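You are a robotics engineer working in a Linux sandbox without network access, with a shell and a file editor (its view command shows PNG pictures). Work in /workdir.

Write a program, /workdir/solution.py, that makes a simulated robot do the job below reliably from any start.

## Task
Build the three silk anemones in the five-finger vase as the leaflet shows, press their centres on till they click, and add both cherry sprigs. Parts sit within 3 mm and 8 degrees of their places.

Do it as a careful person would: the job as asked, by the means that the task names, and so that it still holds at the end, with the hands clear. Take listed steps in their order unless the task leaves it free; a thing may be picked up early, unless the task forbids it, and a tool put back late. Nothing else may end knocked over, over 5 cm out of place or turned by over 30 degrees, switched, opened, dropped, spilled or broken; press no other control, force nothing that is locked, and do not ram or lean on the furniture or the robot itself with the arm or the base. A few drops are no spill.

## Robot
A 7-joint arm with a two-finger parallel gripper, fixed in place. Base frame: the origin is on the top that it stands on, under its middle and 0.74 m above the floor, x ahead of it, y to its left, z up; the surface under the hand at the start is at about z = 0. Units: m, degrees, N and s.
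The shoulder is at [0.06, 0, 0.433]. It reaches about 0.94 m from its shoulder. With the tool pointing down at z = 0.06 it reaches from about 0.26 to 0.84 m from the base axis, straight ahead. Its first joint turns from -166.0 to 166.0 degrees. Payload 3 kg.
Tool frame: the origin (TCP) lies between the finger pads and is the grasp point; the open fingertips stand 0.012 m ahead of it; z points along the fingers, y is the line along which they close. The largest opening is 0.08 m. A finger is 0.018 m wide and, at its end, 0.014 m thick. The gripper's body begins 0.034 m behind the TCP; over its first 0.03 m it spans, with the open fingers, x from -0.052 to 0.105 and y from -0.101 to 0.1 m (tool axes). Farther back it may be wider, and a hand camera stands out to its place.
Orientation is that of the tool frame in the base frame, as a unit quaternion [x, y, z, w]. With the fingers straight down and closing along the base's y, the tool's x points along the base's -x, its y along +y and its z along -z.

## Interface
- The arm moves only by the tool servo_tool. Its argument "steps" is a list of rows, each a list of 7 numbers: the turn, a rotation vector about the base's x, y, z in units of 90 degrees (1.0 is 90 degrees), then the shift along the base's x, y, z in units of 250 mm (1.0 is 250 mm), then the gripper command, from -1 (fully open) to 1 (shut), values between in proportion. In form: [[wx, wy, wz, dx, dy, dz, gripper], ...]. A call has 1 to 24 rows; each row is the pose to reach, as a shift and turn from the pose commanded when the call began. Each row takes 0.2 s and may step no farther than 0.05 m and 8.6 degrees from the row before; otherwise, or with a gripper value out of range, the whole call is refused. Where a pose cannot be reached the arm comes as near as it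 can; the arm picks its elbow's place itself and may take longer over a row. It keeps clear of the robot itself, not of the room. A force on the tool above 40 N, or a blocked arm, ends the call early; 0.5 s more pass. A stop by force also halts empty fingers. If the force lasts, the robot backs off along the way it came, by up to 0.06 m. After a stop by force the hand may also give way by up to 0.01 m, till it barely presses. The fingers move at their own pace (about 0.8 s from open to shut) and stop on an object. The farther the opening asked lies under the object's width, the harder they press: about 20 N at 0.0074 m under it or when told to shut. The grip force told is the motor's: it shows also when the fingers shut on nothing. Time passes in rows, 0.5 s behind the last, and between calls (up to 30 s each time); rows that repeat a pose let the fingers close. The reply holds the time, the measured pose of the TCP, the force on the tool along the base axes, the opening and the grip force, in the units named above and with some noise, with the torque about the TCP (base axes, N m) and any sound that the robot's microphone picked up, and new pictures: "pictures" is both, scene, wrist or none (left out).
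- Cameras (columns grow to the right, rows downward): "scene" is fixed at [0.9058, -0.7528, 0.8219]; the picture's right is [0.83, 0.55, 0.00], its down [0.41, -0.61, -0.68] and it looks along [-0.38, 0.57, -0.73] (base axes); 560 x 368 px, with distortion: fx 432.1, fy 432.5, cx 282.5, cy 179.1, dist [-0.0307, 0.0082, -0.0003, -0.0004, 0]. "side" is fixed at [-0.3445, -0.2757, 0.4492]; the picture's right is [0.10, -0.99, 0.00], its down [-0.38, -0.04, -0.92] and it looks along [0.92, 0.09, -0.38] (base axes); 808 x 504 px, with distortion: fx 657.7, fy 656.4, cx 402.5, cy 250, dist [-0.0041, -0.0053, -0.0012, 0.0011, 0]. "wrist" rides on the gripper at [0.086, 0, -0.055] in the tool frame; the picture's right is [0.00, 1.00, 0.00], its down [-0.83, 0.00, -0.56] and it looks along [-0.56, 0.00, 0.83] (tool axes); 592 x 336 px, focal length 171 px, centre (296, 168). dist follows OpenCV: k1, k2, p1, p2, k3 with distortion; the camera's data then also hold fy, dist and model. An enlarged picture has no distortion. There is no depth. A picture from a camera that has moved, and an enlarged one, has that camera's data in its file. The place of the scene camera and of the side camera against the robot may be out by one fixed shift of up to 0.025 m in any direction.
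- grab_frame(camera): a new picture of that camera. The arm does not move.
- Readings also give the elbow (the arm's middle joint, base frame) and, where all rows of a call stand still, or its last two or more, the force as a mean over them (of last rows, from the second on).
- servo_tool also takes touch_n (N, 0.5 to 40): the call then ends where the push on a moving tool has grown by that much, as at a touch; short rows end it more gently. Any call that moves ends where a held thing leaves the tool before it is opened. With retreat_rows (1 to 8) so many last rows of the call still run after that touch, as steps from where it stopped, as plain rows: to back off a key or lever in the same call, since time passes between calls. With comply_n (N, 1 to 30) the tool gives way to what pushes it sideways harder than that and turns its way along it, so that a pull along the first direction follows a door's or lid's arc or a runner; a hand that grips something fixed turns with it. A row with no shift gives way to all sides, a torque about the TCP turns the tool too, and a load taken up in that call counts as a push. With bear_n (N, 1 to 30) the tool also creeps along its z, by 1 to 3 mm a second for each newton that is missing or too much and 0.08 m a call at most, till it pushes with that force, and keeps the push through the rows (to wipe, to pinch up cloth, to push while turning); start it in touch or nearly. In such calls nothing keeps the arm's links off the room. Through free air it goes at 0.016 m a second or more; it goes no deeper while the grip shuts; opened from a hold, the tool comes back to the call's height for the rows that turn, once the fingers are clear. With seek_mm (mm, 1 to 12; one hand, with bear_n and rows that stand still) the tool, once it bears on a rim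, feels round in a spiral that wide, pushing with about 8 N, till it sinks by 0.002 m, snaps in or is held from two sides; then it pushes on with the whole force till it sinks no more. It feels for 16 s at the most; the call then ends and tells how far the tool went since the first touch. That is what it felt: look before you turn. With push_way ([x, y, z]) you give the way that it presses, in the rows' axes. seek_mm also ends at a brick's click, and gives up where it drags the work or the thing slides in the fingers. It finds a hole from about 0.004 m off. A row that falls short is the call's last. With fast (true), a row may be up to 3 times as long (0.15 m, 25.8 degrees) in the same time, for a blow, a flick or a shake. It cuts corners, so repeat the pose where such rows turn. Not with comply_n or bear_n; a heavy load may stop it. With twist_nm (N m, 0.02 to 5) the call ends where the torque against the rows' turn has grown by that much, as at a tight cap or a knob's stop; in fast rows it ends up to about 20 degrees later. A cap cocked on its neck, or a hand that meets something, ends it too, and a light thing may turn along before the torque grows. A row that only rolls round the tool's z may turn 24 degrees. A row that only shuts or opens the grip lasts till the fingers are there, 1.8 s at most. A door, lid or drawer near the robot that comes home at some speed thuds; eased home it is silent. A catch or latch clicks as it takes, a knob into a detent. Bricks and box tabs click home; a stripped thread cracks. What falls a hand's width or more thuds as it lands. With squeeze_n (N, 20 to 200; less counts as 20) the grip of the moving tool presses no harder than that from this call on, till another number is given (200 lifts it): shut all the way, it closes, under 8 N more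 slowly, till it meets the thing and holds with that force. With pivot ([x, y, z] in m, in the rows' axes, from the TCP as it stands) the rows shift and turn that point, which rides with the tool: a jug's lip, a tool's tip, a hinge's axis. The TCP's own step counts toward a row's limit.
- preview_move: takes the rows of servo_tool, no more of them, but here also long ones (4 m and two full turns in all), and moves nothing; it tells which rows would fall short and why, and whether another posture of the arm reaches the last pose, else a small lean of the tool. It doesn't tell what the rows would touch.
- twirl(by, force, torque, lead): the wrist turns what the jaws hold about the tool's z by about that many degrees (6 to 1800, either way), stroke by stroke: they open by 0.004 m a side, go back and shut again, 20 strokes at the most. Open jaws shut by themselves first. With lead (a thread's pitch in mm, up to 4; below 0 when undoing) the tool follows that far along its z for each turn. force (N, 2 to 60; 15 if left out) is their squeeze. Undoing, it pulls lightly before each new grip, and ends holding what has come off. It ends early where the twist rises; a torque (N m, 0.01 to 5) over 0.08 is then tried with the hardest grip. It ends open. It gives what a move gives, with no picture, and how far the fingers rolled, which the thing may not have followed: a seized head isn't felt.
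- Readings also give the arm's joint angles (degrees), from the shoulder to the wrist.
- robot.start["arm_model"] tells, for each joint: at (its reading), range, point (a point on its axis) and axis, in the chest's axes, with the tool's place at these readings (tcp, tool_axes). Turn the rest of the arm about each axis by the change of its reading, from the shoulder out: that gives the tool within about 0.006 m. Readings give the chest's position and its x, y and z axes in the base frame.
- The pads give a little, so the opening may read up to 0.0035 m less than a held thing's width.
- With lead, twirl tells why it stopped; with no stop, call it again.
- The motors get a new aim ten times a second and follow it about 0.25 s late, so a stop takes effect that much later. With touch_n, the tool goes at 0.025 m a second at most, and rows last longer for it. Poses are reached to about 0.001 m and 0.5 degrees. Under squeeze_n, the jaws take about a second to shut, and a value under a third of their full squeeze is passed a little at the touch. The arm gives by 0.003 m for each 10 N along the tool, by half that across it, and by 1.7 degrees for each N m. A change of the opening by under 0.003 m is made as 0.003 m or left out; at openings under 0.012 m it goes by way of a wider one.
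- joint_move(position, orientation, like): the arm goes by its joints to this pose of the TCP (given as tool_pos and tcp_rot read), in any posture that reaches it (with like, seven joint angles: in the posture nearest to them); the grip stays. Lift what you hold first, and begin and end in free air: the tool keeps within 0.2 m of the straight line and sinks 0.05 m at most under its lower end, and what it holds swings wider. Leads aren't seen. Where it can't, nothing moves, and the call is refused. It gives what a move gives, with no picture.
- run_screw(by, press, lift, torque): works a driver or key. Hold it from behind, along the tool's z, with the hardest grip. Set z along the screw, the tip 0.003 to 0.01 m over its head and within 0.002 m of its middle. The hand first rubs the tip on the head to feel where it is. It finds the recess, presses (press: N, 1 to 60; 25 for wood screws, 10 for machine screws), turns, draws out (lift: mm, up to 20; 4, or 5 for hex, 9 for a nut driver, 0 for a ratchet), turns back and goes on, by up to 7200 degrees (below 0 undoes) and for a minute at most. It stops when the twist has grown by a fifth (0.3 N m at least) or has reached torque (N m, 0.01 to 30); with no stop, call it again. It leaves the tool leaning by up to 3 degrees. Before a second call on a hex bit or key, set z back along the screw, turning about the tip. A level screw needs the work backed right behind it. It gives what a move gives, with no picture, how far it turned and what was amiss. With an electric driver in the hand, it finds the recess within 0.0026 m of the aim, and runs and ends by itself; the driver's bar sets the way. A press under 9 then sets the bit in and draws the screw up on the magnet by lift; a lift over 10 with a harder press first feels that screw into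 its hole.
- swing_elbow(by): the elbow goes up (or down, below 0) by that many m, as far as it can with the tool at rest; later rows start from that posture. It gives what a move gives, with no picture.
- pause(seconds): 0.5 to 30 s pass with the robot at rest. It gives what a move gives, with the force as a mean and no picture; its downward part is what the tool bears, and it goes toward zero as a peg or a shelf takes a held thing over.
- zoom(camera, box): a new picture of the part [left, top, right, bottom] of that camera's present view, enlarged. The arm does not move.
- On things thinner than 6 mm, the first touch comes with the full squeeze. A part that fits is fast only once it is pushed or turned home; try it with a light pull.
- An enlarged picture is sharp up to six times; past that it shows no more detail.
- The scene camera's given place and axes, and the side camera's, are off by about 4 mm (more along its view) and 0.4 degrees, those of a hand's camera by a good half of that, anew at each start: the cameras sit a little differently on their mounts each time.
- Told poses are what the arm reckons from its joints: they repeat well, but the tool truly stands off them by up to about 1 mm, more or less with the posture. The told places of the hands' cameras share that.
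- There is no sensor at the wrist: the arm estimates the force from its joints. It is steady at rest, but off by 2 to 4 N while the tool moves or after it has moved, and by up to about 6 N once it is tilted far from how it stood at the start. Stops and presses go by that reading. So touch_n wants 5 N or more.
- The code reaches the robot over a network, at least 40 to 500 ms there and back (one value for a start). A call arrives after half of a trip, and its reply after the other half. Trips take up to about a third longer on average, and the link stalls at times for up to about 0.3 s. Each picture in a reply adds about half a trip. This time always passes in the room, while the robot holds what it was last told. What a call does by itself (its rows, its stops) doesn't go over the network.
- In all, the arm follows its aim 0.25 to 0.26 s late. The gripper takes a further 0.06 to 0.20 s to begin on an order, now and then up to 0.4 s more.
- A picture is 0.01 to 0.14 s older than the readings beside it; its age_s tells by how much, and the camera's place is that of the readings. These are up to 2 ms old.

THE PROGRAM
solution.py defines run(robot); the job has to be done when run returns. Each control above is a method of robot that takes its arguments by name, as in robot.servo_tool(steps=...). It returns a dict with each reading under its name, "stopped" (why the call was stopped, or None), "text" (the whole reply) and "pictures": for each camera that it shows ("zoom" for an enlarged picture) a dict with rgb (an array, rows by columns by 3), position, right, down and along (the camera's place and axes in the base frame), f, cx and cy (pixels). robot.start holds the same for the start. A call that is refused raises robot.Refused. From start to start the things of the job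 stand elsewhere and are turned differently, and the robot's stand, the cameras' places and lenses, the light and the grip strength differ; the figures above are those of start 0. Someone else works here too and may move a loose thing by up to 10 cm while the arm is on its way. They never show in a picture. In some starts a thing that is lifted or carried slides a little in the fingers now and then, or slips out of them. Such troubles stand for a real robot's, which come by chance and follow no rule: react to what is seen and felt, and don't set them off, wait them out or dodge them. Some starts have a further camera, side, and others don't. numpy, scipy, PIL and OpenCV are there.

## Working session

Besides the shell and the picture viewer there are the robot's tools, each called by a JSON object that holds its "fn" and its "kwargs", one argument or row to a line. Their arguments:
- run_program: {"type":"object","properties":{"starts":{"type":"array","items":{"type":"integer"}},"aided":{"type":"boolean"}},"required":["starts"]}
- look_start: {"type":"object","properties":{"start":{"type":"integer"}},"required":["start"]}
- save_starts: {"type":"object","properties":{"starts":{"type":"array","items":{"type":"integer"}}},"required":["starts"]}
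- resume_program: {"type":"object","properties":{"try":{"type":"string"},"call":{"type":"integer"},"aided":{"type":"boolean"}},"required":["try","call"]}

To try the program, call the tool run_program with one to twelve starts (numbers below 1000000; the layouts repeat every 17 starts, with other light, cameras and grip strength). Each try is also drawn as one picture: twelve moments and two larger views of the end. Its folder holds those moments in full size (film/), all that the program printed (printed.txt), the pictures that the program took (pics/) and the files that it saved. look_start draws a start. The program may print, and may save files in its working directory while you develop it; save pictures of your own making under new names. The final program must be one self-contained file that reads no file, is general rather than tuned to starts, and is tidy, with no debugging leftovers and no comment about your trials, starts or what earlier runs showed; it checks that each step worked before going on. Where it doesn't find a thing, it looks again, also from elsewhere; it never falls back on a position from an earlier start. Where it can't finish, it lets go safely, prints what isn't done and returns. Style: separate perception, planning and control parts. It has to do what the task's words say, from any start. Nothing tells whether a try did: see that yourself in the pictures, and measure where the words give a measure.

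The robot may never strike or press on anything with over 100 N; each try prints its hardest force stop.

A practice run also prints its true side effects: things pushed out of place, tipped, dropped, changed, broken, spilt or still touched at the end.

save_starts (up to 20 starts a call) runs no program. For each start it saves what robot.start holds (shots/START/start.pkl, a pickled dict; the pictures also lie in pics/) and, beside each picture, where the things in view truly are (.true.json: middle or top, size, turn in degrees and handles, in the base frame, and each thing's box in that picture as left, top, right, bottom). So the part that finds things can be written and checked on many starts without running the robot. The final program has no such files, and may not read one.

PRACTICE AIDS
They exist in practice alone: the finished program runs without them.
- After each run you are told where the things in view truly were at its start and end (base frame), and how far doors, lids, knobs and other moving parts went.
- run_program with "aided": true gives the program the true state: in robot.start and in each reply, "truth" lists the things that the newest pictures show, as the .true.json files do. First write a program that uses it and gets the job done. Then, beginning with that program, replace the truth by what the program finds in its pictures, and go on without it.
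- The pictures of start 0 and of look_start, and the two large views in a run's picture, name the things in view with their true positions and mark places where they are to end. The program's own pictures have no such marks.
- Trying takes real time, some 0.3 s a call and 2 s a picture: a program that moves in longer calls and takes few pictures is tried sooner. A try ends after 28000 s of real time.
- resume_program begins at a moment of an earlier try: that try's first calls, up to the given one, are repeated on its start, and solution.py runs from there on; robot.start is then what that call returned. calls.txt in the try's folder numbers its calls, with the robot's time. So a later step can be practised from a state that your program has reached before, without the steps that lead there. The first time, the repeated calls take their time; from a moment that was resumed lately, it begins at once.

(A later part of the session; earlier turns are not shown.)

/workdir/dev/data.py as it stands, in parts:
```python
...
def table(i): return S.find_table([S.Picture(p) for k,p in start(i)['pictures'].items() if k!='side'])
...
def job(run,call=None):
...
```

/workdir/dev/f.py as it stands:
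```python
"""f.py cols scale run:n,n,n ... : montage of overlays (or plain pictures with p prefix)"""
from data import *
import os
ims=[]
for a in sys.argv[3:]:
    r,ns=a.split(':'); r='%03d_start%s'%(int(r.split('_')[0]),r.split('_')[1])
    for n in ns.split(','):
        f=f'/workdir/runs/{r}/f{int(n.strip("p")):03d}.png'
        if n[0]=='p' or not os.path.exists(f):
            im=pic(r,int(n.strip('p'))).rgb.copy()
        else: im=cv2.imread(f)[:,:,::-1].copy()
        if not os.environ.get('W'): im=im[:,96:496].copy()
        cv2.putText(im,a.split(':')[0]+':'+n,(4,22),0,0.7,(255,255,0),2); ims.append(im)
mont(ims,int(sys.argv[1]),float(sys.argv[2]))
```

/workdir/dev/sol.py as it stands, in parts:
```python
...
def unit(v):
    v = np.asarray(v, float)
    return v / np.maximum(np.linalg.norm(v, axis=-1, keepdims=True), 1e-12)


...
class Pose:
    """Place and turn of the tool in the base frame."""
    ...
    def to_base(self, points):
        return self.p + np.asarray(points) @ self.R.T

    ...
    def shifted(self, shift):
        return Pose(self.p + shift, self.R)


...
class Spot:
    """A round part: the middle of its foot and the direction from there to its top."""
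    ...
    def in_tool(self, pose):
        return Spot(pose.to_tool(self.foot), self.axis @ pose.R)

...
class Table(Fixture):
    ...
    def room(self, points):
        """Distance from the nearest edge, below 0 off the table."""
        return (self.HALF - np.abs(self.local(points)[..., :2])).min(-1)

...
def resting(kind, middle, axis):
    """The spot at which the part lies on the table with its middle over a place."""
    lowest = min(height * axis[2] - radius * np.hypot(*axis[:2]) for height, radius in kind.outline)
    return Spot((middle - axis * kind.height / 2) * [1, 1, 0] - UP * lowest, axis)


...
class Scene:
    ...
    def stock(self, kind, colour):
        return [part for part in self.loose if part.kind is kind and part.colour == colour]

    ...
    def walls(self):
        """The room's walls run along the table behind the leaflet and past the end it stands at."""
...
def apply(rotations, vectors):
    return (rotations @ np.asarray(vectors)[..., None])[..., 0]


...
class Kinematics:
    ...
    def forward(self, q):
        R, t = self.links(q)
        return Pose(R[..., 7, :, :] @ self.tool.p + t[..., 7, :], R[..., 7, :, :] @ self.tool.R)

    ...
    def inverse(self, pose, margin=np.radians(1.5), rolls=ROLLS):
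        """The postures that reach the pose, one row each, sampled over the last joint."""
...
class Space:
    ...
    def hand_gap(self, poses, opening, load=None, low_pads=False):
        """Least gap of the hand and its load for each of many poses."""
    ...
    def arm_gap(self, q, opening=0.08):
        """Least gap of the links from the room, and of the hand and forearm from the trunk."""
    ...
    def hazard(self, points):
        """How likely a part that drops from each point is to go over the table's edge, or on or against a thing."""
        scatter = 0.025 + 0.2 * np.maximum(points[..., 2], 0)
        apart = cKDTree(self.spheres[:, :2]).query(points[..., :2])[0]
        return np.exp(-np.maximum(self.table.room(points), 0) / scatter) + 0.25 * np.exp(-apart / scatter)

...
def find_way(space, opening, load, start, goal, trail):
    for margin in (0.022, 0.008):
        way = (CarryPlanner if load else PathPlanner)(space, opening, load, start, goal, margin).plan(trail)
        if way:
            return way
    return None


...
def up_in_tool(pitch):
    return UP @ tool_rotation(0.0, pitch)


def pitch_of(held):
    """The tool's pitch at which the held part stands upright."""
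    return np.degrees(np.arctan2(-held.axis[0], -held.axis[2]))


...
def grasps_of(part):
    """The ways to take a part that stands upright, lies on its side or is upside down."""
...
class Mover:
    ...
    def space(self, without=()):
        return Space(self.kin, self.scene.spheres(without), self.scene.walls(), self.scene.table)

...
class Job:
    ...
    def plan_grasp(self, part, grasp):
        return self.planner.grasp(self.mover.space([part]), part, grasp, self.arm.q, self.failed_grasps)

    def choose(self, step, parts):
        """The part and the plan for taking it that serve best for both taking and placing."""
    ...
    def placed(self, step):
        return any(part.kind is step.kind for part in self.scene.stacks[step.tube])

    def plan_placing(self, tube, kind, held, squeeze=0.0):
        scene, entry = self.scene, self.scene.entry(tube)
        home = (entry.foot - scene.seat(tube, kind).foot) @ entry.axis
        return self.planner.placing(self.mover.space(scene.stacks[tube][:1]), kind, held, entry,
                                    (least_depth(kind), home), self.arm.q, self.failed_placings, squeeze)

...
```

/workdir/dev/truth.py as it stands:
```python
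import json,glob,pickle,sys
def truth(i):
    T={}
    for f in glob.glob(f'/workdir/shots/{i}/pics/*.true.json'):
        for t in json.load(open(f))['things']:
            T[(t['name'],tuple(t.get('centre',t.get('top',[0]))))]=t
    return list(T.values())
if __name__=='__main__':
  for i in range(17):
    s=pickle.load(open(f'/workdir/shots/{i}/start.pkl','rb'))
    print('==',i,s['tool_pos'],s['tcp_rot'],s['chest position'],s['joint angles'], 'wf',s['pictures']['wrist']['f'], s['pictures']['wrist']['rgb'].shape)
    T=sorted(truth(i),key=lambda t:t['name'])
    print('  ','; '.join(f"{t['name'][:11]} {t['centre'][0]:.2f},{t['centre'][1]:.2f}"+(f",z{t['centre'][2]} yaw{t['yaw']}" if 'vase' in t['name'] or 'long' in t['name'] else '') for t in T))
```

```bash
cd /workdir && cat dev/src/15_things.py; cat dev/data.py
```

```text
# ======================================================================================
# The things of the job: their shapes, and what is known of where they are
# ======================================================================================

def balls(points, radius):
    points = np.reshape(points, (-1, 3))
    return np.column_stack([points, np.broadcast_to(radius, len(points))])


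@dataclass(frozen=True, eq=False)
class Kind:
    """A round part; its outline is a list of (height, radius) from the foot up."""
    name: str
    outline: tuple
    hold: float              # the height on it to which the fingertips reach when it stands
    waist: float             # the height at which it is taken when it has fallen over
    widths: tuple            # the least and the most that the grip reads on it
    pitches: tuple           # the tool's pitches against its axis at which it can be seen and placed
    rise: float = 0.0        # the height of its hub, on which the next part rests
    play: float = 0.0        # how far it sits above the hub under it

    @property
    def height(self):
        return self.outline[-1][0]

    @property
    def radius(self):
        return max(radius for _, radius in self.outline)

    def radius_at(self, height):
        return np.interp(height, *np.transpose(self.outline))

    @cached_property
    def spheres(self):
        """Spheres that cover the part as it stands at the origin."""
        found = []
        for height in np.linspace(0.001, self.height - 0.001, int(self.height / 0.004) + 2):
            radius = self.radius_at(height)
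            if radius < 0.005:
                found.append(balls(UP * height, radius))
            else:
                found.append(balls(circle(UP * height, UP, radius - 0.001, int(radius / 0.0008)), 0.0015))
                found.append(balls(UP * height, min(radius, 0.008, self.height - height)))
        return np.vstack(found)


PIN_LENGTH, PIN_RADIUS, COLLAR_RADIUS, SHAFT_RADIUS = 0.0263, 0.0028, 0.0068, 0.0035


def stem_kind(name, length):
    seat = length - PIN_LENGTH
    outline = ((0, SHAFT_RADIUS), (seat - 0.0084, SHAFT_RADIUS), (seat - 0.0024, COLLAR_RADIUS), (seat, COLLAR_RADIUS),
               (seat + 1e-5, PIN_RADIUS), (length - 0.003, PIN_RADIUS), (length, 0.00135))
    return Kind(name, outline, hold=seat + 0.002, waist=length - 0.05, widths=(0.001, 0.012), pitches=(-95, 95))


LONG_STEM, SHORT_STEM = stem_kind("long stem", 0.154), stem_kind("short stem", 0.118)
SPRIG = Kind("sprig", ((0, SHAFT_RADIUS), (0.066, SHAFT_RADIUS), (0.07, 0.0095), (0.114, 0.0095)),
             hold=0.099, waist=0.107, widths=(0.004, 0.023), pitches=(-30, 95))
CALYX = Kind("calyx", ((0, 0.009), (0.0025, 0.013), (0.01, 0.0137)),
             hold=0.002, waist=0.008, widths=(0.018, 0.031), pitches=(-60, 25), rise=0.01)
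LARGE_RING = Kind("large ring", ((0, 0.013), (0.006, 0.022), (0.013, 0.028), (0.018, 0.03)),
                  hold=0.005, waist=0.015, widths=(0.045, 0.064), pitches=(-60, 14), rise=0.0036, play=0.0004)
SMALL_RING = Kind("small ring", ((0, 0.012), (0.006, 0.018), (0.012, 0.0215), (0.016, 0.0225)),
                  hold=0.007, waist=0.013, widths=(0.033, 0.049), pitches=(-60, 12), rise=0.0036, play=0.0003)
CENTRE = Kind("centre", ((0, 0.0084), (0.0135, 0.0085), (0.0165, 0.0074), (0.018, 0.0062), (0.019, 0.0046),
                         (0.0203, 0.0024)),
              hold=0.0094, waist=0.01, widths=(0.011, 0.021), pitches=(-60, 30), rise=0.02, play=0.001)
HUB_RADIUS, HOLE_RADIUS, COUNTERSINK = 0.0105, 0.0032, 0.0014
BEADS_HEIGHT, BEADS_RADIUS = 0.0125, 0.00975
STEMS, RINGS = (LONG_STEM, SHORT_STEM), (LARGE_RING, SMALL_RING)
RODS = STEMS + (SPRIG,)


@dataclass(eq=False)
class Part:
    kind: Kind
    colour: str
    spot: Spot
    sunk: float = 0.0        # how much of its foot is hidden in the rack or the vase

    def __str__(self):
        return f"{self.colour} {self.kind.name}" if self.kind in RINGS else self.kind.name

    @property
    def middle(self):
        return self.spot.at(self.kind.height / 2)

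    def spheres(self):
        local = self.kind.spheres
        return balls(self.spot.foot + local[:, :3] @ frame_about(self.spot.axis).T, local[:, 3])


@dataclass
class Fixture:
    """Something that stands on the table: its middle there and the heading of its long side."""
    middle: np.ndarray
    yaw: float

    @property
    def along(self):
        return heading(self.yaw)

    @property
    def across(self):
        return heading(self.yaw + np.pi / 2)

    def place(self, local):
        return self.middle + np.asarray(local) @ np.stack([self.along, self.across, UP])

    def local(self, points):
        return (points - self.middle) @ np.stack([self.along, self.across, UP], 1)

    def apart(self, other):
        """How far the ends of the two lie apart, either way round."""
        ends = np.array([(-0.1, 0, 0), (0.1, 0, 0)])
        return min(np.linalg.norm(self.place(ends) - other.place(way), axis=1).max() for way in (ends, -ends))

    def spheres(self):
        local = self.shape()
        return balls(self.place(local[:, :3]), local[:, 3])


class Table(Fixture):
    HALF = np.array([0.6, 0.35])

    def room(self, points):
        """Distance from the nearest edge, below 0 off the table."""
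        return (self.HALF - np.abs(self.local(points)[..., :2])).min(-1)

    def share(self, along, across):
        """The place at these shares of the way from the middle to the edges."""
        return self.place([*(self.HALF * [along, across]), 0.0])

    def grid(self, cell):
        corners = np.array([self.share(along, across)[:2] for along in (1, -1) for across in (1, -1)])
        return Grid(corners.min(0), corners.max(0), cell)


class Vase(Fixture):
    SIZE = (0.22, 0.076)
    MOUTHS = np.array([(-0.0839, 0, 0.07605), (-0.0418, 0, 0.0769), (0, 0, 0.0772),
                       (0.0418, 0, 0.0769), (0.0839, 0, 0.07605)])
    LEANS = np.radians([-15.2, -7.5, 0.0, 7.5, 15.2])
    RIM_RADIUS, FUNNEL_RADIUS, BORE_RADIUS, FUNNEL_DEPTH = 0.0115, 0.0066, 0.00407, 0.0026
    DEPTH = 0.0283

    def mouth(self, tube):
        lean = self.LEANS[tube]
        return Spot(self.place(self.MOUTHS[tube]), self.along * np.sin(lean) + UP * np.cos(lean))

    @classmethod
    def shape(cls):
        found = [balls(segment([-0.06, 0, 0.02], [0.06, 0, 0.02], 0.012), 0.039),
                 balls([(-0.082, 0, 0.024), (0.082, 0, 0.024)], 0.031)]
        for tube in range(5):
            mouth = cls(np.zeros(3), 0.0).mouth(tube)
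            found += [balls(mouth.at(np.array([-0.012, -0.02, -0.028])), 0.0125),
                      balls(circle(mouth.at(-0.002), mouth.axis, 0.01, 12), 0.0025)]
        return np.vstack(found)


class Rack(Fixture):
    SIZE, HEIGHT, DEPTH, BORE_RADIUS = (0.222, 0.044), 0.024, 0.018, 0.0042
    LEAN = 4.8      # degrees; as far as a rod can tip in its hole
    HOLES = np.arange(-2, 3) * 0.044

    def hole(self, index):
        return Spot(self.place([self.HOLES[index], 0, self.HEIGHT - self.DEPTH]), UP)

    @classmethod
    def shape(cls):
        length, width = np.subtract(cls.SIZE, 0.008)
        top = sheet(np.array([-length / 2, -width / 2, cls.HEIGHT - 0.004]), [length, 0, 0], [0, width, 0], 0.009)
        return np.vstack([balls(top, 0.006), balls(segment([-0.09, 0, 0.003], [0.09, 0, 0.003], 0.012), 0.023)])


class Leaflet(Fixture):
    """Its middle is that of the front edge; it leans back towards across."""
    WIDTH, DEPTH, TOP = 0.422, 0.19, np.array([0.0, 0.151, 0.265])

    @classmethod
    def shape(cls):
        left, width = np.array([0.008 - cls.WIDTH / 2, 0.01, -0.005]), [cls.WIDTH - 0.016, 0, 0]
        back = left + [0, cls.DEPTH - 0.02, 0]
        return np.vstack([balls(sheet(left, width, cls.TOP, 0.02), 0.016),
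                          balls(sheet(back, width, left + cls.TOP - back, 0.03), 0.02),
                          balls(sheet(left, width, back - left, 0.025), 0.016)])
import pickle,glob,sys,numpy as np,cv2,importlib
sys.path.insert(0,'/workdir/dev')
import sol as S
from truth import truth
def start(i): return pickle.load(open(f'/workdir/shots/{i}/start.pkl','rb'))
def survey(i):
    f=glob.glob(f'/workdir/runs/00[78]_start{i}/survey.pkl')[0]
    return [S.Picture(d,None,S.Pose(p,R),o) for d,p,R,o in pickle.load(open(f,'rb'))]
def table(i): return S.find_table([S.Picture(p) for k,p in start(i)['pictures'].items() if k!='side'])
def mont(ims,cols,scale=1,name='/workdir/dev/m.png'):
    ims=[cv2.resize(i,None,fx=scale,fy=scale,interpolation=cv2.INTER_AREA if scale<1 else cv2.INTER_CUBIC) if scale!=1 else i for i in ims]
    H=max(i.shape[0] for i in ims); W=max(i.shape[1] for i in ims)
    rows=(len(ims)+cols-1)//cols
    out=np.zeros((H*rows,W*cols,3),np.uint8)
    for k,i in enumerate(ims): out[k//cols*H:k//cols*H+i.shape[0],k%cols*W:k%cols*W+i.shape[1]]=i
    cv2.imwrite(name,out[:,:,::-1])
def dots(p,pts,im=None,col=(255,255,0),r=0):
    im=p.rgb.copy() if im is None else im
    for u,v in p.project(np.reshape(pts,(-1,3))):
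        if abs(u)<1e4 and abs(v)<1e4: cv2.circle(im,(int(u),int(v)),r,col,1)
    return im
def old(f,err=None,opening=0.08):
    d=pickle.load(open('/workdir/runs/'+f+'.pkl','rb'))
    return S.Picture(d,err,S.Pose(np.array(d['tool_pos']),np.array(d['tool_R'])) if 'tool_R' in d else None,opening)
def show(p,edges,k=1,im=None,col=(255,255,0)):
    im=cv2.resize(p.rgb,None,fx=k,fy=k,interpolation=cv2.INTER_CUBIC) if im is None else im
    for e in edges:
        for u,v in p.project(e.points)*k:
            if abs(u)<1e4 and abs(v)<1e4: cv2.circle(im,(int(u),int(v)),0 if k<2 else 1,(255,0,255) if e.rough else col,-1)
    return im
KINDS={k.name:k for k in (S.LONG_STEM,S.SHORT_STEM,S.SPRIG,S.CALYX,S.LARGE_RING,S.SMALL_RING,S.CENTRE)}
def rundir(run): return '/workdir/runs/'+run if isinstance(run,str) else glob.glob(f'/workdir/runs/{run:03d}_*')[0]
def pic(run,n):
    d,p,R,o,e,*c=pickle.load(open(rundir(run)+f'/p{n:03d}.pkl','rb'))
    d=dict(d); d['rgb']=cv2.imdecode(d['rgb'],1); return S.Picture(d,e,S.Pose(p,R),o,*c)
def job(run,call=None):
    import fake
    d=rundir(run); i=int(d.split('start')[1].split('_')[0])%17
    f=sorted(glob.glob(d+'/state*.pkl'))[-1] if call is None else d+f'/state{call:04d}.pkl'
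    st=pickle.load(open(f,'rb')); j=S.Job(fake.Fake(i)); s=j.scene
    t=st['table']; s.table=S.Table(t['middle'],t['yaw'] if 'yaw' in t else np.arctan2(t['along'][1],t['along'][0]))
    for k,c in (('vase',S.Vase),('rack',S.Rack),('leaflet',S.Leaflet)): setattr(s,k,st[k] and c(*st[k]))
    P=lambda p:S.Part(KINDS[p[0]],p[1],S.Spot(p[2],p[3]),p[4])
    s.loose=[P(p) for p in st['loose']]; s.stacks=[[P(p) for p in x] for x in st['stacks']]
    j.arm.camera_error=st['err']; j.arm.q=st['q']; j.arm.cast=st.get('cast'); return j
```

```bash
cd /workdir/dev && W=1 python3 f.py 3 0.8 63_141:91,92,p93,97,98,p99; grep -A12 "left the tool" ../runs/047_start89/log.txt | grep -v 'fit_fallen\|fit_from\|fit_at' | cut -c1-160 | head -30; python3 - <<'E'
from data import *
j=job('063_start141',422); t=j.scene.table
print(t, t.room(np.array([[.78,.345,0],[.811,.296,0],[.79,.29,0],[.851,.238,0]])))
E
```

```text
[303]    ~ heard: thud | stopped: the held thing left the tool; the commanded pose is now the measured one F [ 1.  -1.5  1.7]
[304] !! check_hold Missing the blue small ring isn't where it should be
[304] find !! blue small ring [0.82 0.02 0.16]
[308] examine [813.41 -11.93   0.  ]
[312] FALLEN small ring (array([812.1 , -11.03,   8.  ]), array([-0., -0., -1.])) 0.96
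[312] find -> True
[312] pick blue small ring [812.1  -11.03  16.  ] pitch 135 cost 1.10 q [-16.  76.  10.  56.  42.  59.  60.]
[315]   fit fit_part<measure [89] sup 0.96 vis 1.00 [ 0.37  0.5  -0.04] [0. 0. 0.]
[318]   fit fit_part<measure [90] sup 0.94 vis 1.00 [-0.3  -0.32 -0.1 ] [0. 0. 0.]
[324] pick -> w 41.6 held [ 1.19 -0.31  1.1 ] [-0.71 -0.    0.71]
[324] set_down !! blue small ring
--
[325]    ~ stopped: the held thing left the tool; the commanded pose is now the measured one F [ 1.6 -1.5  3.1]
[326] !! check_hold Missing the blue small ring isn't where it should be
[326] find !! blue small ring [ 0.8  -0.02  0.06]
[330] examine [799.62 -24.94   0.  ]
[334] FALLEN small ring (array([801.92, -25.06,   8.  ]), array([-0., -0., -1.])) 0.9
[334] find -> True
[334] pick blue small ring [801.92 -25.06  16.  ] pitch 135 cost 1.27 q [-14.  74.   2.  59.  50.  61.  56.]
[337]   fit fit_part<measure [95] sup 0.93 vis 1.00 [ 0.19  0.34 -0.01] [0. 0. 0.]
[340]   fit fit_part<measure [96] sup 0.91 vis 1.00 [ 0.08 -0.21 -0.15] [0. 0. 0.]
[346] pick -> w 43.2 held [1.31 0.7  1.12] [-0.71 -0.    0.71]
[346] set_down !! blue small ring
--
[442]    ~ heard: thud | stopped: the held thing left the tool; the commanded pose is now the measured one F [ 1.8 -2.   1.2]
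[442] !! reach false
Table(middle=array([0.37432478, 0.34215913, 0.        ]), yaw=np.float64(0.7735446563268824)) [ 0.06859708  0.01188165  0.0222612  -0.05756082]
```

View /workdir/dev/m.png

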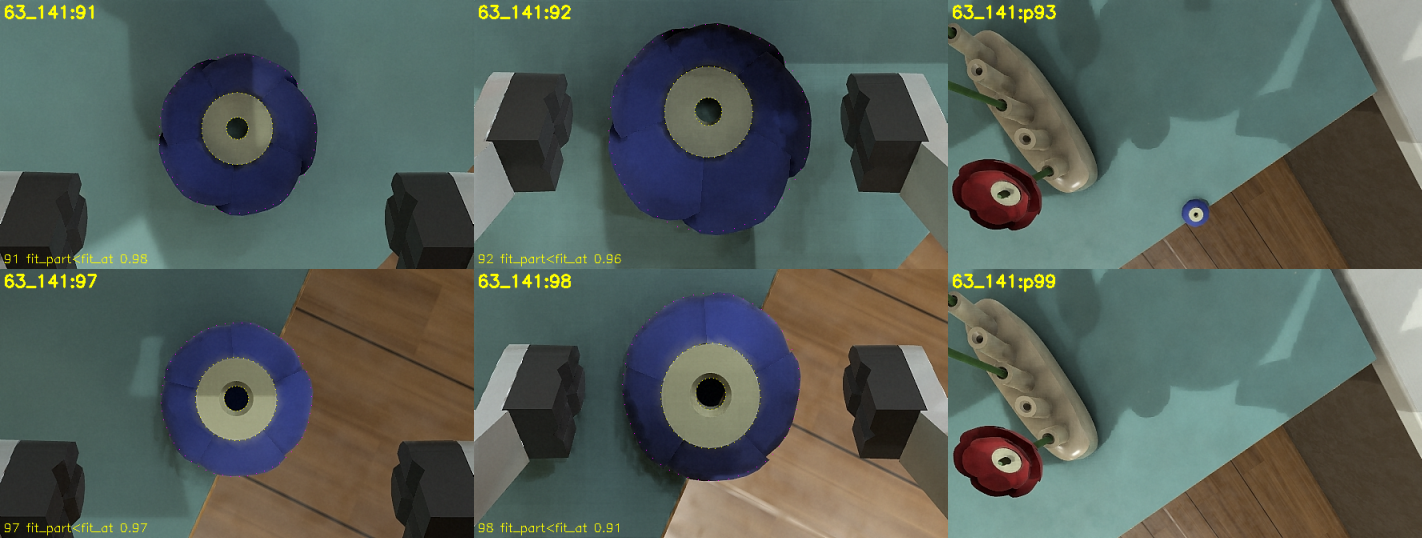

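```bash
cd /workdir/dev && cat mc.py | head -80; cat > sp.py <<'E'
from data import *
import sys
np.set_printoptions(precision=2,suppress=True,linewidth=200)
j=job(sys.argv[1],int(sys.argv[2])); tube=int(sys.argv[3]); sc=j.scene
for part in sc.stock(S.SPRIG,'pink'):
    print('sprig',part.spot.foot)
    for g in sorted(S.grasps_of(part),key=lambda g:S.pitch_of(g.held)):
        p=j.plan_grasp(part,g); q=j.plan_placing(tube,S.SPRIG,g.held)
        f=lambda p:'None' if p is None else '%.2f yaw %.0f q %s'%(p.cost,np.degrees(np.arctan2(-p.work.R[1,0],-p.work.R[0,0])),np.degrees(p.q).round())
        print(round(S.pitch_of(g.held)),'| grasp',f(p),'| place',f(q))
E
python3 sp.py 063_start133 619 3
```

```text
"""mc.py seed n : moved parts that can't be taken"""
import sys,glob,re,pickle,time,numpy as np
from data import *
from scipy.spatial.distance import cdist
S._log=lambda *a:None
RUNS=['023_start19','023_start23','023_start24','023_start27','023_start29','023_start30','023_start31','034_start17','034_start18','034_start25','034_start28','040_start20','040_start21','040_start22','040_start26','040_start32','040_start33']
def case(run,call,place=None):
    j=job(run,call); step=next(s for s in S.STEPS if not j.placed(s)); st=j.scene.stock(step.kind,step.colour)
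    part=st[0]
    if place is not None: part.spot=S.Spot(np.array([*place,0.]),S.UP)
    return j,step,part
def ways(j,step,part):
    if j.choose(step,[part])[1]: return 'direct'
    for name,f in (('shift',S.grasps_of),('edge',S.edge_grasps_of)):
        if any(j.plan_grasp(part,g) for g in f(part)): return name
    return 'NONE'
if __name__=='__main__':
    rnd=np.random.default_rng(int(sys.argv[1])); cnt={}; bad=[]
    for k in range(int(sys.argv[2])):
        run=rnd.choice(RUNS); calls=[int(f[-8:-4]) for f in sorted(glob.glob(f'/workdir/runs/{run}/state*.pkl'))][3:15]
        call=int(rnd.choice(calls))
        try: j,step,part=case(run,call)
        except Exception as e: continue
        if part.sunk: continue
        sp=np.vstack([j.scene.spheres([part]),S.robot_stand()]); sp=sp[sp[:,2]-sp[:,3]<0.02]
        for _ in range(50):
            p=part.spot.foot+S.heading(rnd.uniform(0,6.28))*rnd.uniform(0.03,0.1)
            if (np.linalg.norm(sp[:,:2]-p[:2],axis=1)-sp[:,3]).min()>part.kind.radius+0.005 and j.scene.table.room(p)>0.05: break
        else: continue
        part.spot=S.Spot(p*[1,1,0],S.UP); w=ways(j,step,part); cnt[w]=cnt.get(w,0)+1
        if w=='NONE':
            bad.append((str(run),call,p[:2].round(4).tolist()))
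            print(run,call,step,p[:2].round(3),'vase',j.scene.vase.local(p)[:2].round(3),'rack',j.scene.rack.local(p)[:2].round(3),'reach %.2f'%np.linalg.norm(p-j.mover.kin.shoulder),flush=True)
    print(cnt); pickle.dump(bad,open(f'bad{sys.argv[1]}.pkl','wb'))
sprig [ 0.24 -0.17  0.01]
-48 | grasp None | place None
-44 | grasp None | place 3.98 yaw -34 q [-25.  34.  -2. 106.   1.  90.   4.]
-40 | grasp None | place 2.96 yaw -34 q [-24.  32.  -3. 109.   1.  86.   4.]
-30 | grasp None | place 2.61 yaw -33 q [-22.  25.  -4. 119.   1.  73.   4.]
-20 | grasp 11.97 yaw 160 q [-27.   1.  -9. 168. 144.  10.  20.] | place 2.46 yaw -32 q [-33.  19.   7. 127.  -5.  60.   8.]
-10 | grasp 10.94 yaw 160 q [-27.   4.   0. 167. 121.   1.  52.] | place 3.05 yaw -41 q [-31.  14.   4. 136.  -3.  47.  16.]
0 | grasp None | place 3.19 yaw -40 q [-30.  11.   3. 143.  -7.  33.  20.]
10 | grasp None | place 12.32 yaw -30 q [-19.   8.  -7. 150.  -9.  19.  12.]
20 | grasp 7.77 yaw -20 q [ -27.    1.   -9.  168.  144.   10. -160.] | place 13.19 yaw -169 q [ -26.   16.    4.  132.  -17.   57. -200.]
30 | grasp None | place 4.64 yaw 137 q [ -29.   23.    2.  122.    3.   71. -168.]
40 | grasp None | place 2.99 yaw 146 q [ -24.   30.   -3.  113.    1.   84. -176.]
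```

```bash
cd /workdir && awk -v a=476 -v b=790 -F'[][]' '$2>=a && $2<=b' runs/063_start136/log.txt | grep -v 'fit_fallen\|fit_from\|SEAT\|DEPTH\|PRESS\|examine\|find' | cut -c1-170 | awk '!(/fit_at/ && c[$1]++>0)' | awk -F'[][]' '$2>570' | head -60
```

```text
[574]   fit fit_part<fit_at [120] sup 0.60 vis 1.04 [-0.14 -0.93 -0.18] [ 0.    0.   -0.61]
[576]    ~ stopped in row 2: TOUCH F [-0.9 -1.7 -0.1]
[577] !! pick Missing the centre isn't where it should be
[588] FALLEN centre (array([ 379.07, -223.13,    8.56]), array([-0.96,  0.28,  0.02])) 0.39
[588] pick centre [ 388.82 -225.94    8.4 ] pitch -88 cost 2.95 q [-40.  33.  -2. 149. -30.  -2. -52.]
[592]   fit fit_part<fit_at [125] sup 0.26 vis 1.08 [ 0.37 -0.26 -0.  ] [ 0.   0.  -0.8]
[592] !! pick Missing the centre isn't where it should be
[603] FALLEN centre (array([ 379.07, -222.83,   10.33]), array([-0.19,  0.31, -0.93])) 0.75
[603] pick centre [ 381.02 -225.97   19.78] pitch 180 cost 6.03 q [-61.  37.  19. 137. -12.  30. -92.]
[607]   fit fit_part<fit_at [130] sup 0.59 vis 1.04 [-0.64 -1.06 -0.19] [ 0.    0.   -1.76]
[609]    ~ stopped in row 2: TOUCH F [ 1.4 -0.5  1.2]
[610] !! pick Missing the centre isn't where it should be
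[621] FALLEN centre (array([ 379.36, -222.85,    8.51]), array([-0.95,  0.3 , -0.  ])) 0.36
[621] pick centre [ 389.05 -225.86    8.55] pitch -90 cost 7.00 q [-40.  33.  -2. 149. -30.  -2. -52.]
[625]   fit fit_part<fit_at [135] sup 0.25 vis 1.07 [ 0.04 -0.7   0.  ] [ 0.    0.   -0.58]
[625] !! pick Missing the centre isn't where it should be
[636] FALLEN centre (array([ 379.1 , -222.94,   10.34]), array([-0.18,  0.31, -0.93])) 0.67
[636] pick centre [ 380.91 -226.07   19.82] pitch 180 cost 10.01 q [-64.  37.  21. 137. -15.  29. -60.]
[640]   fit fit_part<fit_at [140] sup 0.67 vis 1.04 [-0.82 -0.27 -0.12] [0.   0.   0.37]
[642]    ~ stopped in row 2: TOUCH F [ 1.1 -2.2  1.7]
[643] !! pick Missing the centre isn't where it should be
[654] FALLEN centre None 0.3
[660] FALLEN centre (array([ 379.37, -222.77,   10.35]), array([-0.13,  0.33, -0.94])) 0.63
[660] pick centre [ 380.66 -226.08   19.85] pitch 180 cost 11.86 q [-64.  37.  21. 139.  -9.  26. -76.]
[664]   fit fit_part<fit_at [147] sup 0.65 vis 1.04 [-1.17 -1.08 -0.17] [0.   0.   2.17]
[666]    ~ stopped in row 2: TOUCH F [-0.4 -2.4  0.8]
[667] !! pick Missing the centre isn't where it should be
[678] FALLEN centre None 0.3
[686] FALLEN centre (array([ 379.53, -223.17,   10.42]), array([-0.09,  0.26, -0.96])) 0.55
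[686] pick centre [ 380.49 -225.83   20.16] pitch 145 cost 1.79 q [-51.  47.   6. 113.  16.  68.  12.]
[691]   fit fit_part<fit_at [154] sup 0.42 vis 0.95 [0.06 0.45 0.03] [ 0.    0.   -0.42]
[694]   fit fit_part<fit_at [155] sup 0.29 vis 0.88 [-0.26  0.45  0.01] [0.   0.   0.66]
[697] pick -> w 16.6 held [ 4.64  0.14 -1.88] [-0.57  0.    0.82]
[697] set_down !! centre
[716] FALLEN centre (array([ 629.69, -270.63,    8.51]), array([-0.83, -0.56, -0.  ])) 0.75
[716] pick centre [ 638.08 -264.91    8.55] pitch 45 cost 2.86 q [-53.  54.  22. 105.  69.  27.  40.]
[719]   fit fit_part<fit_at [160] sup 0.69 vis 1.07 [0.42 0.42 0.01] [0.   0.   0.42]
[722]   fit fit_part<fit_at [161] sup 0.61 vis 1.02 [ 0.19 -0.3  -0.02] [0.   0.   0.43]
[725] pick -> w 16.2 held [ 3.6   0.22 13.62] [-0.71 -0.   -0.71]
[725] set_down !! centre
[742] FALLEN centre (array([ 568.19, -259.8 ,   10.15]), array([0., 0., 1.])) 0.59
[742] pick centre [ 568.19 -259.8    -0.  ] pitch -10 cost 0.06 q [-28.  45.   0. 110.   9.  34.  24.]
[746]   fit fit_part<fit_at [166] sup 0.71 vis 1.29 [-0.36  0.45  0.04] [0. 0. 0.]
[749]   fit fit_part<fit_at [167] sup 0.72 vis 1.15 [ 0.1   0.1  -0.01] [0. 0. 0.]
[752] pick -> w 15.1 held [-3.78  0.12 22.66] [ 0.17  0.   -0.98]
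[762]   fit fit_part<fit_held [168] sup 0.91 vis 0.70 [ 0.05  0.06 -0.35] [-0.22 -0.32  0.  ]
[762] measure_held -> 0.6 w 15.5 held [-3.86  0.26 22.29] [ 0.18 -0.   -0.98]
[763]   fit <genexpr><fit_pin [169] sup 0.79 vis 1.28 [-0.16  0.2  -0.04] [0.21 0.05 0.  ]
[763]   fit <genexpr><fit_pin [169] sup 0.78 vis 1.28 [-0.17  0.2  -0.04] [0.21 0.06 0.  ]
[767]   fit fit_part<still_held [170] sup 0.91 vis 0.70 [ 0.42  0.07 -0.07] [ 0.   -0.05  0.  ]
[769]   fit fit_part<still_held [171] sup 0.92 vis 0.68 [ 0.68  0.09 -0.22] [-0.02  0.14  0.  ]
[772]   fit sits_home<sees_home [172] sup 0.70 vis 1.29 [-0.01  0.32  1.56] [-0.17  0.21  0.  ]
[776]    ~ heard: snap | stopped in row 6: TOUCH F [-1.1 -0.1 -0.3]
[777] do_step 1 sprig pink cpu 187
[777] pick sprig [ 290.33 -251.07    6.  ] pitch -0 cost 0.05 q [-46.   6.  -1. 166.   1.   8.  12.]
[781]   fit fit_part<fit_at [173] sup 0.84 vis 0.79 [ 0.46 -3.35  0.01] [0.23 0.06 0.  ]
[784]   fit fit_part<fit_at [174] sup 0.80 vis 0.94 [ 0.26 -0.11  0.  ] [0.32 0.22 0.  ]
[787] pick -> w 17.6 held [ -0.01  -0.5  111.1 ] [ 0.  0. -1.]
```

```bash
cd /workdir/dev && cat > sp2.py <<'E'
from data import *
import sys
np.set_printoptions(precision=2,suppress=True,linewidth=200)
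j=job(sys.argv[1],int(sys.argv[2])); tube=int(sys.argv[3]); sc=j.scene
part=sc.stock(S.SPRIG,'pink')[0]; part.sunk=0
part.spot=S.resting(S.SPRIG,np.array([0.586,-0.22,0]),np.array([0.64,-0.77,0]))
part.spot=S.Spot(part.spot.foot*[1,1,0]+[0,0,0.004],S.unit(part.spot.axis+[0,0,0.05]))
for g in sorted(S.grasps_of(part),key=lambda g:S.pitch_of(g.held)):
    p=j.plan_grasp(part,g); q=j.plan_placing(tube,S.SPRIG,g.held)
    f=lambda p:'None' if p is None else '%.2f yaw %.0f q %s'%(p.cost,np.degrees(np.arctan2(-p.work.R[1,0],-p.work.R[0,0])),np.degrees(p.q).round())
    print(round(S.pitch_of(g.held)),g.held.foot*1e3,'| grasp',f(p),'| place',f(q))
for pitch in (30,40,45,50,55,60,70,80,90):
    up=S.up_in_tool(pitch)
    print(pitch,[ (lambda q: q and round(q.cost,1))(j.plan_placing(tube,S.SPRIG,S.Spot(np.array([0,0,z])-up*h,up))) for h,z in ((0.107,0.),(0.107,0.006),(0.09,0.006),(0.075,0.006),(0.06,0.006))])
E
python3 sp2.py 063_start133 619 3; awk -v a=814 -v b=1040 -F'[][]' '$2>=a && $2<=b' ../runs/063_start133/log.txt | grep -v 'fit' | cut -c1-170 | head -24
```

```text
-132 [-82.34  -0.   -65.79] | grasp None | place None
-117 [-95.72  -0.   -41.81] | grasp None | place None
-102 [-104.61   -0.    -17.  ] | grasp None | place None
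-87 [-106.87   -0.      8.84] | grasp 4.54 yaw 130 q [  12.   59.  -37.  103.   56.   38. -188.] | place None
-67 [-98.6    0.    47.82] | grasp 0.54 yaw 130 q [ -26.   56.   -1.   87.   11.   56. -164.] | place None
42 [68.79  0.   85.34] | grasp None | place 4.48 yaw 157 q [ -26.   33.    2.  109.   -6.   87. -180.]
57 [89.38  0.   65.06] | grasp 0.25 yaw -50 q [-29.  64.   1.  72.  11.  73.  16.] | place None
72 [101.84   0.    38.31] | grasp 0.19 yaw -50 q [-29.  54.   3.  93.   4.  48.  20.] | place None
87 [106.87   0.     8.84] | grasp 4.36 yaw -50 q [ 12.  59. -37. 103.  56.  38.  -8.] | place None
107 [102.25  -0.   -25.29] | grasp None | place None
30 [np.float64(3.5), np.float64(3.7), np.float64(14.6), None, None]
40 [np.float64(4.2), np.float64(4.2), None, None, None]
45 [np.float64(3.8), np.float64(3.8), None, None, None]
50 [np.float64(4.7), np.float64(4.3), None, None, None]
55 [None, None, None, None, None]
60 [None, None, None, None, None]
70 [None, None, None, None, None]
80 [None, None, None, None, None]
90 [None, None, None, None, None]
[814] !! slid 5.6 w 17.1 held [ 42.1    1.04 105.53] [-0.37 -0.   -0.93]
[814] !! bring Trouble no way to put the sprig in place
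[814] set_down !! sprig
[825] find !! pink sprig [ 0.59 -0.22  0.03]
[833] examine [ 596.59 -242.18    0.  ]
[837] FALLEN sprig (array([ 564.34, -224.87,    8.06]), array([ 0.87, -0.49, -0.  ])) 0.82
[837] find -> True
[837] pick sprig [ 514.55 -197.11    8.06] pitch 60 cost 2.07 q [-27.  63.   2.  74.  -0.  73.   4.]
[846] pick -> w 16.9 held [90.99  0.2  61.54] [-0.87 -0.   -0.5 ]
[846] set_down !! sprig
[851] find !! pink sprig [ 0.59 -0.22  0.01]
[859] examine [ 610.23 -247.54    0.  ]
[863] FALLEN sprig (array([ 586.25, -219.89,    7.13]), array([ 0.64, -0.77,  0.  ])) 0.85
[863] find -> True
[863] pick sprig [ 549.92 -175.97    7.02] pitch 60 cost 4.08 q [-29.  64.   0.  73.  11.  72.  16.]
[872] pick -> w 16.9 held [90.11 -0.34 61.76] [-0.86  0.   -0.5 ]
[872] set_down !! sprig
[877] find !! pink sprig [ 0.59 -0.22  0.01]
[885] examine [ 610.58 -248.83    0.  ]
[889] FALLEN sprig (array([ 586.66, -221.15,    7.28]), array([ 0.64, -0.77, -0.  ])) 0.83
[889] find -> True
[889] pick sprig [ 550.02 -177.48    7.43] pitch 75 cost 6.08 q [-30.  54.   4.  92.   4.  48.  20.]
[901] pick -> w 16.9 held [103.53  -0.22  35.32] [-0.97 -0.   -0.26]
[901] set_down !! sprig
```

```bash
cd /workdir/dev && cat > t.py <<'E'
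from data import *
np.set_printoptions(precision=3,suppress=True,linewidth=200)
j=job('063_start133',619); sc=j.scene
part=sc.stock(S.SPRIG,'pink')[0]; part.sunk=0
part.spot=S.resting(S.SPRIG,np.array([0.586,-0.22,0]),np.array([0.64,-0.77,0]))
part.spot=S.Spot(part.spot.foot*[1,1,0]+[0,0,0.004],S.unit(part.spot.axis+[0,0,0.05]))
g=S.grasps_of(part)[0]; sp=j.mover.space([part]); R=g.turns
work=S.Pose(part.spot.foot-S.apply(R,g.held.foot),R); back=S.unit(S.UP-R[:,:,2])
print(work.p,R[0]); print([sp.hand_gap(work.shifted(back*0.045*s),0.035,low_pads=True) for s in (0,.5,1)])
for pose in (work.shifted(back*0.045),work):
    q=j.mover.kin.inverse(S.Pose(pose.p[0],pose.R[0])); print(len(q)); 
    if len(q): print(np.degrees(q[::max(1,len(q)//6)]).round(), sp.arm_gap(q[::max(1,len(q)//6)],0.035))
print(sc.walls(), sc.leaflet, [p.spot.foot for p in sc.loose])
E
python3 t.py
```

```text
[[ 0.619 -0.26   0.016]] [[-0.452  0.769 -0.452]
 [ 0.544  0.639  0.544]
 [ 0.707  0.    -0.707]]
[array([0.013]), array([0.034]), array([0.05])]
0
8
[[ -26.   96.  -17.   22.   31.  107.   16.]
 [ -32.   96.    9.   21.    6.  106.   20.]
 [ -28.   90.   -7.   32.   21.  102.   16.]
 [ -34.   90.   11.   33.    4.  100.   20.]
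 [ -39.   92.   27.   32.  -12.  101.   24.]
 [ -44.   96.   47.   30.  -32.  104.   28.]
 [ 141.  -92. -153.   32.  -12.  101.   24.]
 [ 136.  -96. -133.   30.  -32.  104.   28.]] [0.049 0.05  0.05  0.05  0.05  0.043 0.05  0.043]
[(array([0.41, 0.23, 0.  ]), array([-0., -1., -0.])), (array([ 1.08, -0.12,  0.  ]), array([-1., -0., -0.]))] Leaflet(middle=array([ 0.715, -0.116,  0.   ]), yaw=np.float64(0.011075057208471167)) [array([ 0.55 , -0.176,  0.004])]
```

```bash
cd /workdir/dev && cat > sp3.py <<'E'
from data import *
import sys,os
np.set_printoptions(precision=1,suppress=True,linewidth=200)
seen=set()
for d in sorted(glob.glob('/workdir/runs/0[56]*_start*'))[::-1]:
    r=d.split('/')[-1]; lay=int(r.split('start')[1])%17
    st=sorted(glob.glob(d+'/state*.pkl'))
    if lay in seen or len(st)!=17 or lay%2!=int(sys.argv[1]): continue
    seen.add(lay)
    for f,tube in ((st[-2],1),(st[-1],3)):
        j=job(r,int(f[-8:-4])); out=[]
        for pitch in (-30,-20,-10,0,10,20,30,38,44,50,56):
            up=S.up_in_tool(pitch)
            q=j.plan_placing(tube,S.SPRIG,S.Spot(np.array([0,0,0.004])-up*0.107,up)); out.append('%5s'%('-' if q is None else '%.1f'%q.cost))
        print('%2d'%lay,tube,*out,flush=True)
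E
echo "      -30   -20   -10     0    10    20    30    38    44    50    56"; python3 sp3.py 0 > o0.txt & python3 sp3.py 1 > o1.txt; wait; cat o0.txt o1.txt | sort -n
```

```text
      -30   -20   -10     0    10    20    30    38    44    50    56
 0 1   2.8   2.9   2.8   2.8   3.7   3.8   4.1   3.6   4.0   4.0     -
 0 3   5.1   4.2   4.1   3.7   4.4   6.0   6.2   5.3   5.5     -     -
 1 1   2.9   2.8   3.0   2.9   4.0   4.0   3.6   3.7   3.7   4.1     -
 1 3   5.0   3.6   3.7   3.4   4.4   4.0   7.0   8.9   9.2   7.4     -
 2 1   3.1   3.2   3.5   3.3  12.6   4.4   3.7   4.1   3.7   4.4     -
 2 3   4.1   3.8   3.6   3.1   5.7   6.5   5.5   5.3   5.6   5.8     -
 3 1   3.2   3.5   3.1   2.8   3.6   3.9   4.5   3.9   4.4   4.3     -
 3 3   3.4   3.6   3.0   2.9   4.2   4.5   4.9   5.1     -     -     -
 4 1   3.5   3.3   3.5   3.5  12.7   4.3   3.8   3.9   3.8   4.4     -
 4 3   3.1   3.2   3.6   3.5  12.6   4.8   4.2   4.8   4.5   5.7     -
 5 1   3.3   3.1   3.3   3.1   4.5   4.4   4.3   4.3   4.2   4.9     -
 5 3   3.6   3.6   3.8   3.6  12.7   4.5   4.8   5.9   7.0   8.8     -
 6 1   2.8   3.0   2.9   2.8   3.6   3.8   3.8   3.8   3.8   4.2     -
 6 3   4.1   4.3   3.6   3.0   4.1   4.6   6.2   5.5   5.8   6.4     -
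 7 1   5.0   4.8   4.3   3.8  13.0   5.6   5.7   5.4   5.8   6.7     -
 7 3   3.3   3.3   3.8   3.5  12.6   4.7   4.0   4.5   4.1   4.8     -
 8 1   6.8   6.0   4.1   3.1   4.3   6.8   8.0   7.6   7.6   7.8     -
 8 3   3.1   3.2   2.9   3.0   3.5   4.5   4.5   4.2   4.5   4.5     -
 9 1   3.0   3.1   3.5   3.3  12.5   4.4   3.7   4.1   3.8   4.4     -
 9 3   5.5   4.4   3.7   3.4  13.0   6.5   6.8   7.3   7.1   7.7     -
10 1   3.0   3.5   2.9   2.8   4.0   4.0   4.7   4.0   4.6   4.6     -
10 3   5.0   3.9   3.2   2.9   4.0   3.6   5.5   6.1   7.0   7.2     -
11 1   3.1   3.1   2.6   2.7   3.6   4.1   4.1   4.0   3.9   4.4     -
11 3   6.1   5.2   4.2   3.9   5.0   5.5   6.6   7.3   7.8   8.1     -
12 1   3.4   3.5   3.6   3.6  13.0  12.9   4.9   3.9   4.0   4.3     -
12 3   3.7   3.0   3.2   3.5   4.6   5.1   3.9     -     -     -     -
13 1   3.1   3.3   3.1   3.0   4.0   4.0   4.0   3.4   3.9   4.0     -
13 3   5.9   4.4   3.8   3.9   3.9   5.4   5.5   6.1   6.2     -     -
14 1   6.7   5.5   4.7   4.1  12.8   6.0   6.9   7.9   7.3   7.3     -
14 3   2.9   2.9   3.3   3.2  12.4   4.3   3.7   4.1   3.7   4.3     -
15 1   3.1   3.1   3.2   3.0   3.8   3.9   4.4   3.8   4.1   4.2     -
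15 3   3.8   3.6   3.7   3.2   4.0   5.5   5.6   5.7   5.6   5.9     -
16 1   4.6   2.9   3.2   3.4   3.8   5.5   6.4   6.2   6.6   7.6     -
16 3   3.2   3.2   3.2   3.1   4.2   7.4   3.4   4.0   3.5   4.2     -
```

```bash
cd /workdir/dev && cat > t.py <<'E'
from data import *
np.set_printoptions(precision=3,suppress=True,linewidth=200)
j=job('063_start141',422); sc=j.scene; step=next(s for s in S.STEPS if not j.placed(s))
part,plan=j.choose(step,sc.stock(step.kind,step.colour)); held=part.spot.in_tool(plan.work)
sc.loose.remove(part); j.arm.q=plan.q; print(np.degrees(plan.q).round())
j.mover.part,j.mover.held=part,held
p=j.plan_placing(step.tube,step.kind,held,0.002); print(np.degrees(p.q).round())
sp=j.mover.space(); way=S.find_way(sp,0.043,j.mover.load,plan.q,p.q,[])
for q in [plan.q]+way:
    t=j.mover.kin.forward(q); x=t.to_base(held.foot); print(x,'room %.3f haz %.2f'%(sc.table.room(x),sp.hazard(x)),np.degrees(q).round())
print(sc.vase,[ (str(p),p.spot.foot) for p in sc.loose])
E
python3 t.py
```

```text
[13. 77. 12. 55. 40. 45. 76.]
[38. 51.  5. 71. 12. 83. 52.]
[0.781 0.329 0.042] room 0.057 haz 0.19 [13. 77. 12. 55. 40. 45. 76.]
[0.786 0.31  0.068] room 0.040 haz 0.37 [10. 73. 12. 59. 40. 46. 75.]
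[0.788 0.29  0.093] room 0.023 haz 0.60 [ 8. 68. 12. 64. 40. 47. 74.]
[0.788 0.269 0.118] room 0.009 haz 0.86 [ 6. 64. 12. 68. 40. 48. 74.]
[0.786 0.248 0.142] room -0.005 haz 1.02 [ 4. 59. 13. 73. 40. 49. 73.]
[0.781 0.227 0.165] room -0.017 haz 1.03 [ 1. 55. 13. 77. 40. 50. 72.]
[0.768 0.269 0.177] room 0.023 haz 0.73 [ 5. 55. 13. 74. 36. 55. 70.]
[0.751 0.307 0.189] room 0.062 haz 0.45 [ 8. 56. 13. 70. 33. 60. 69.]
[0.732 0.342 0.2  ] room 0.100 haz 0.31 [11. 56. 12. 67. 29. 65. 67.]
[0.711 0.372 0.211] room 0.137 haz 0.23 [15. 57. 12. 63. 26. 71. 66.]
[0.688 0.399 0.222] room 0.172 haz 0.17 [18. 57. 12. 60. 23. 76. 64.]
[0.665 0.422 0.232] room 0.204 haz 0.15 [21. 58. 12. 56. 19. 81. 62.]
[0.641 0.441 0.243] room 0.235 haz 0.16 [25. 59. 12. 53. 16. 86. 61.]
[0.617 0.458 0.254] room 0.263 haz 0.16 [28. 59. 12. 49. 13. 92. 59.]
[0.594 0.471 0.266] room 0.289 haz 0.15 [31. 60. 11. 46.  9. 97. 58.]
[0.571 0.482 0.279] room 0.313 haz 0.17 [ 34.  60.  11.  43.   6. 102.  56.]
[0.556 0.487 0.25 ] room 0.327 haz 0.18 [36. 57.  9. 52.  8. 96. 55.]
[0.54  0.485 0.22 ] room 0.337 haz 0.21 [37. 54.  7. 62. 10. 89. 53.]
[0.523 0.475 0.192] room 0.341 haz 0.25 [38. 51.  5. 71. 12. 83. 52.]
Vase(middle=array([0.572, 0.39 , 0.   ]), yaw=np.float64(2.2904550710333047)) [('centre', array([0.213, 0.286, 0.   ])), ('centre', array([0.243, 0.308, 0.   ])), ('white small ring', array([0.337, 0.278, 0.   ])), ('centre', array([ 0.324, -0.089,  0.   ])), ('sprig', array([0.33 , 0.171, 0.006])), ('sprig', array([0.254, 0.127, 0.006]))]
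```

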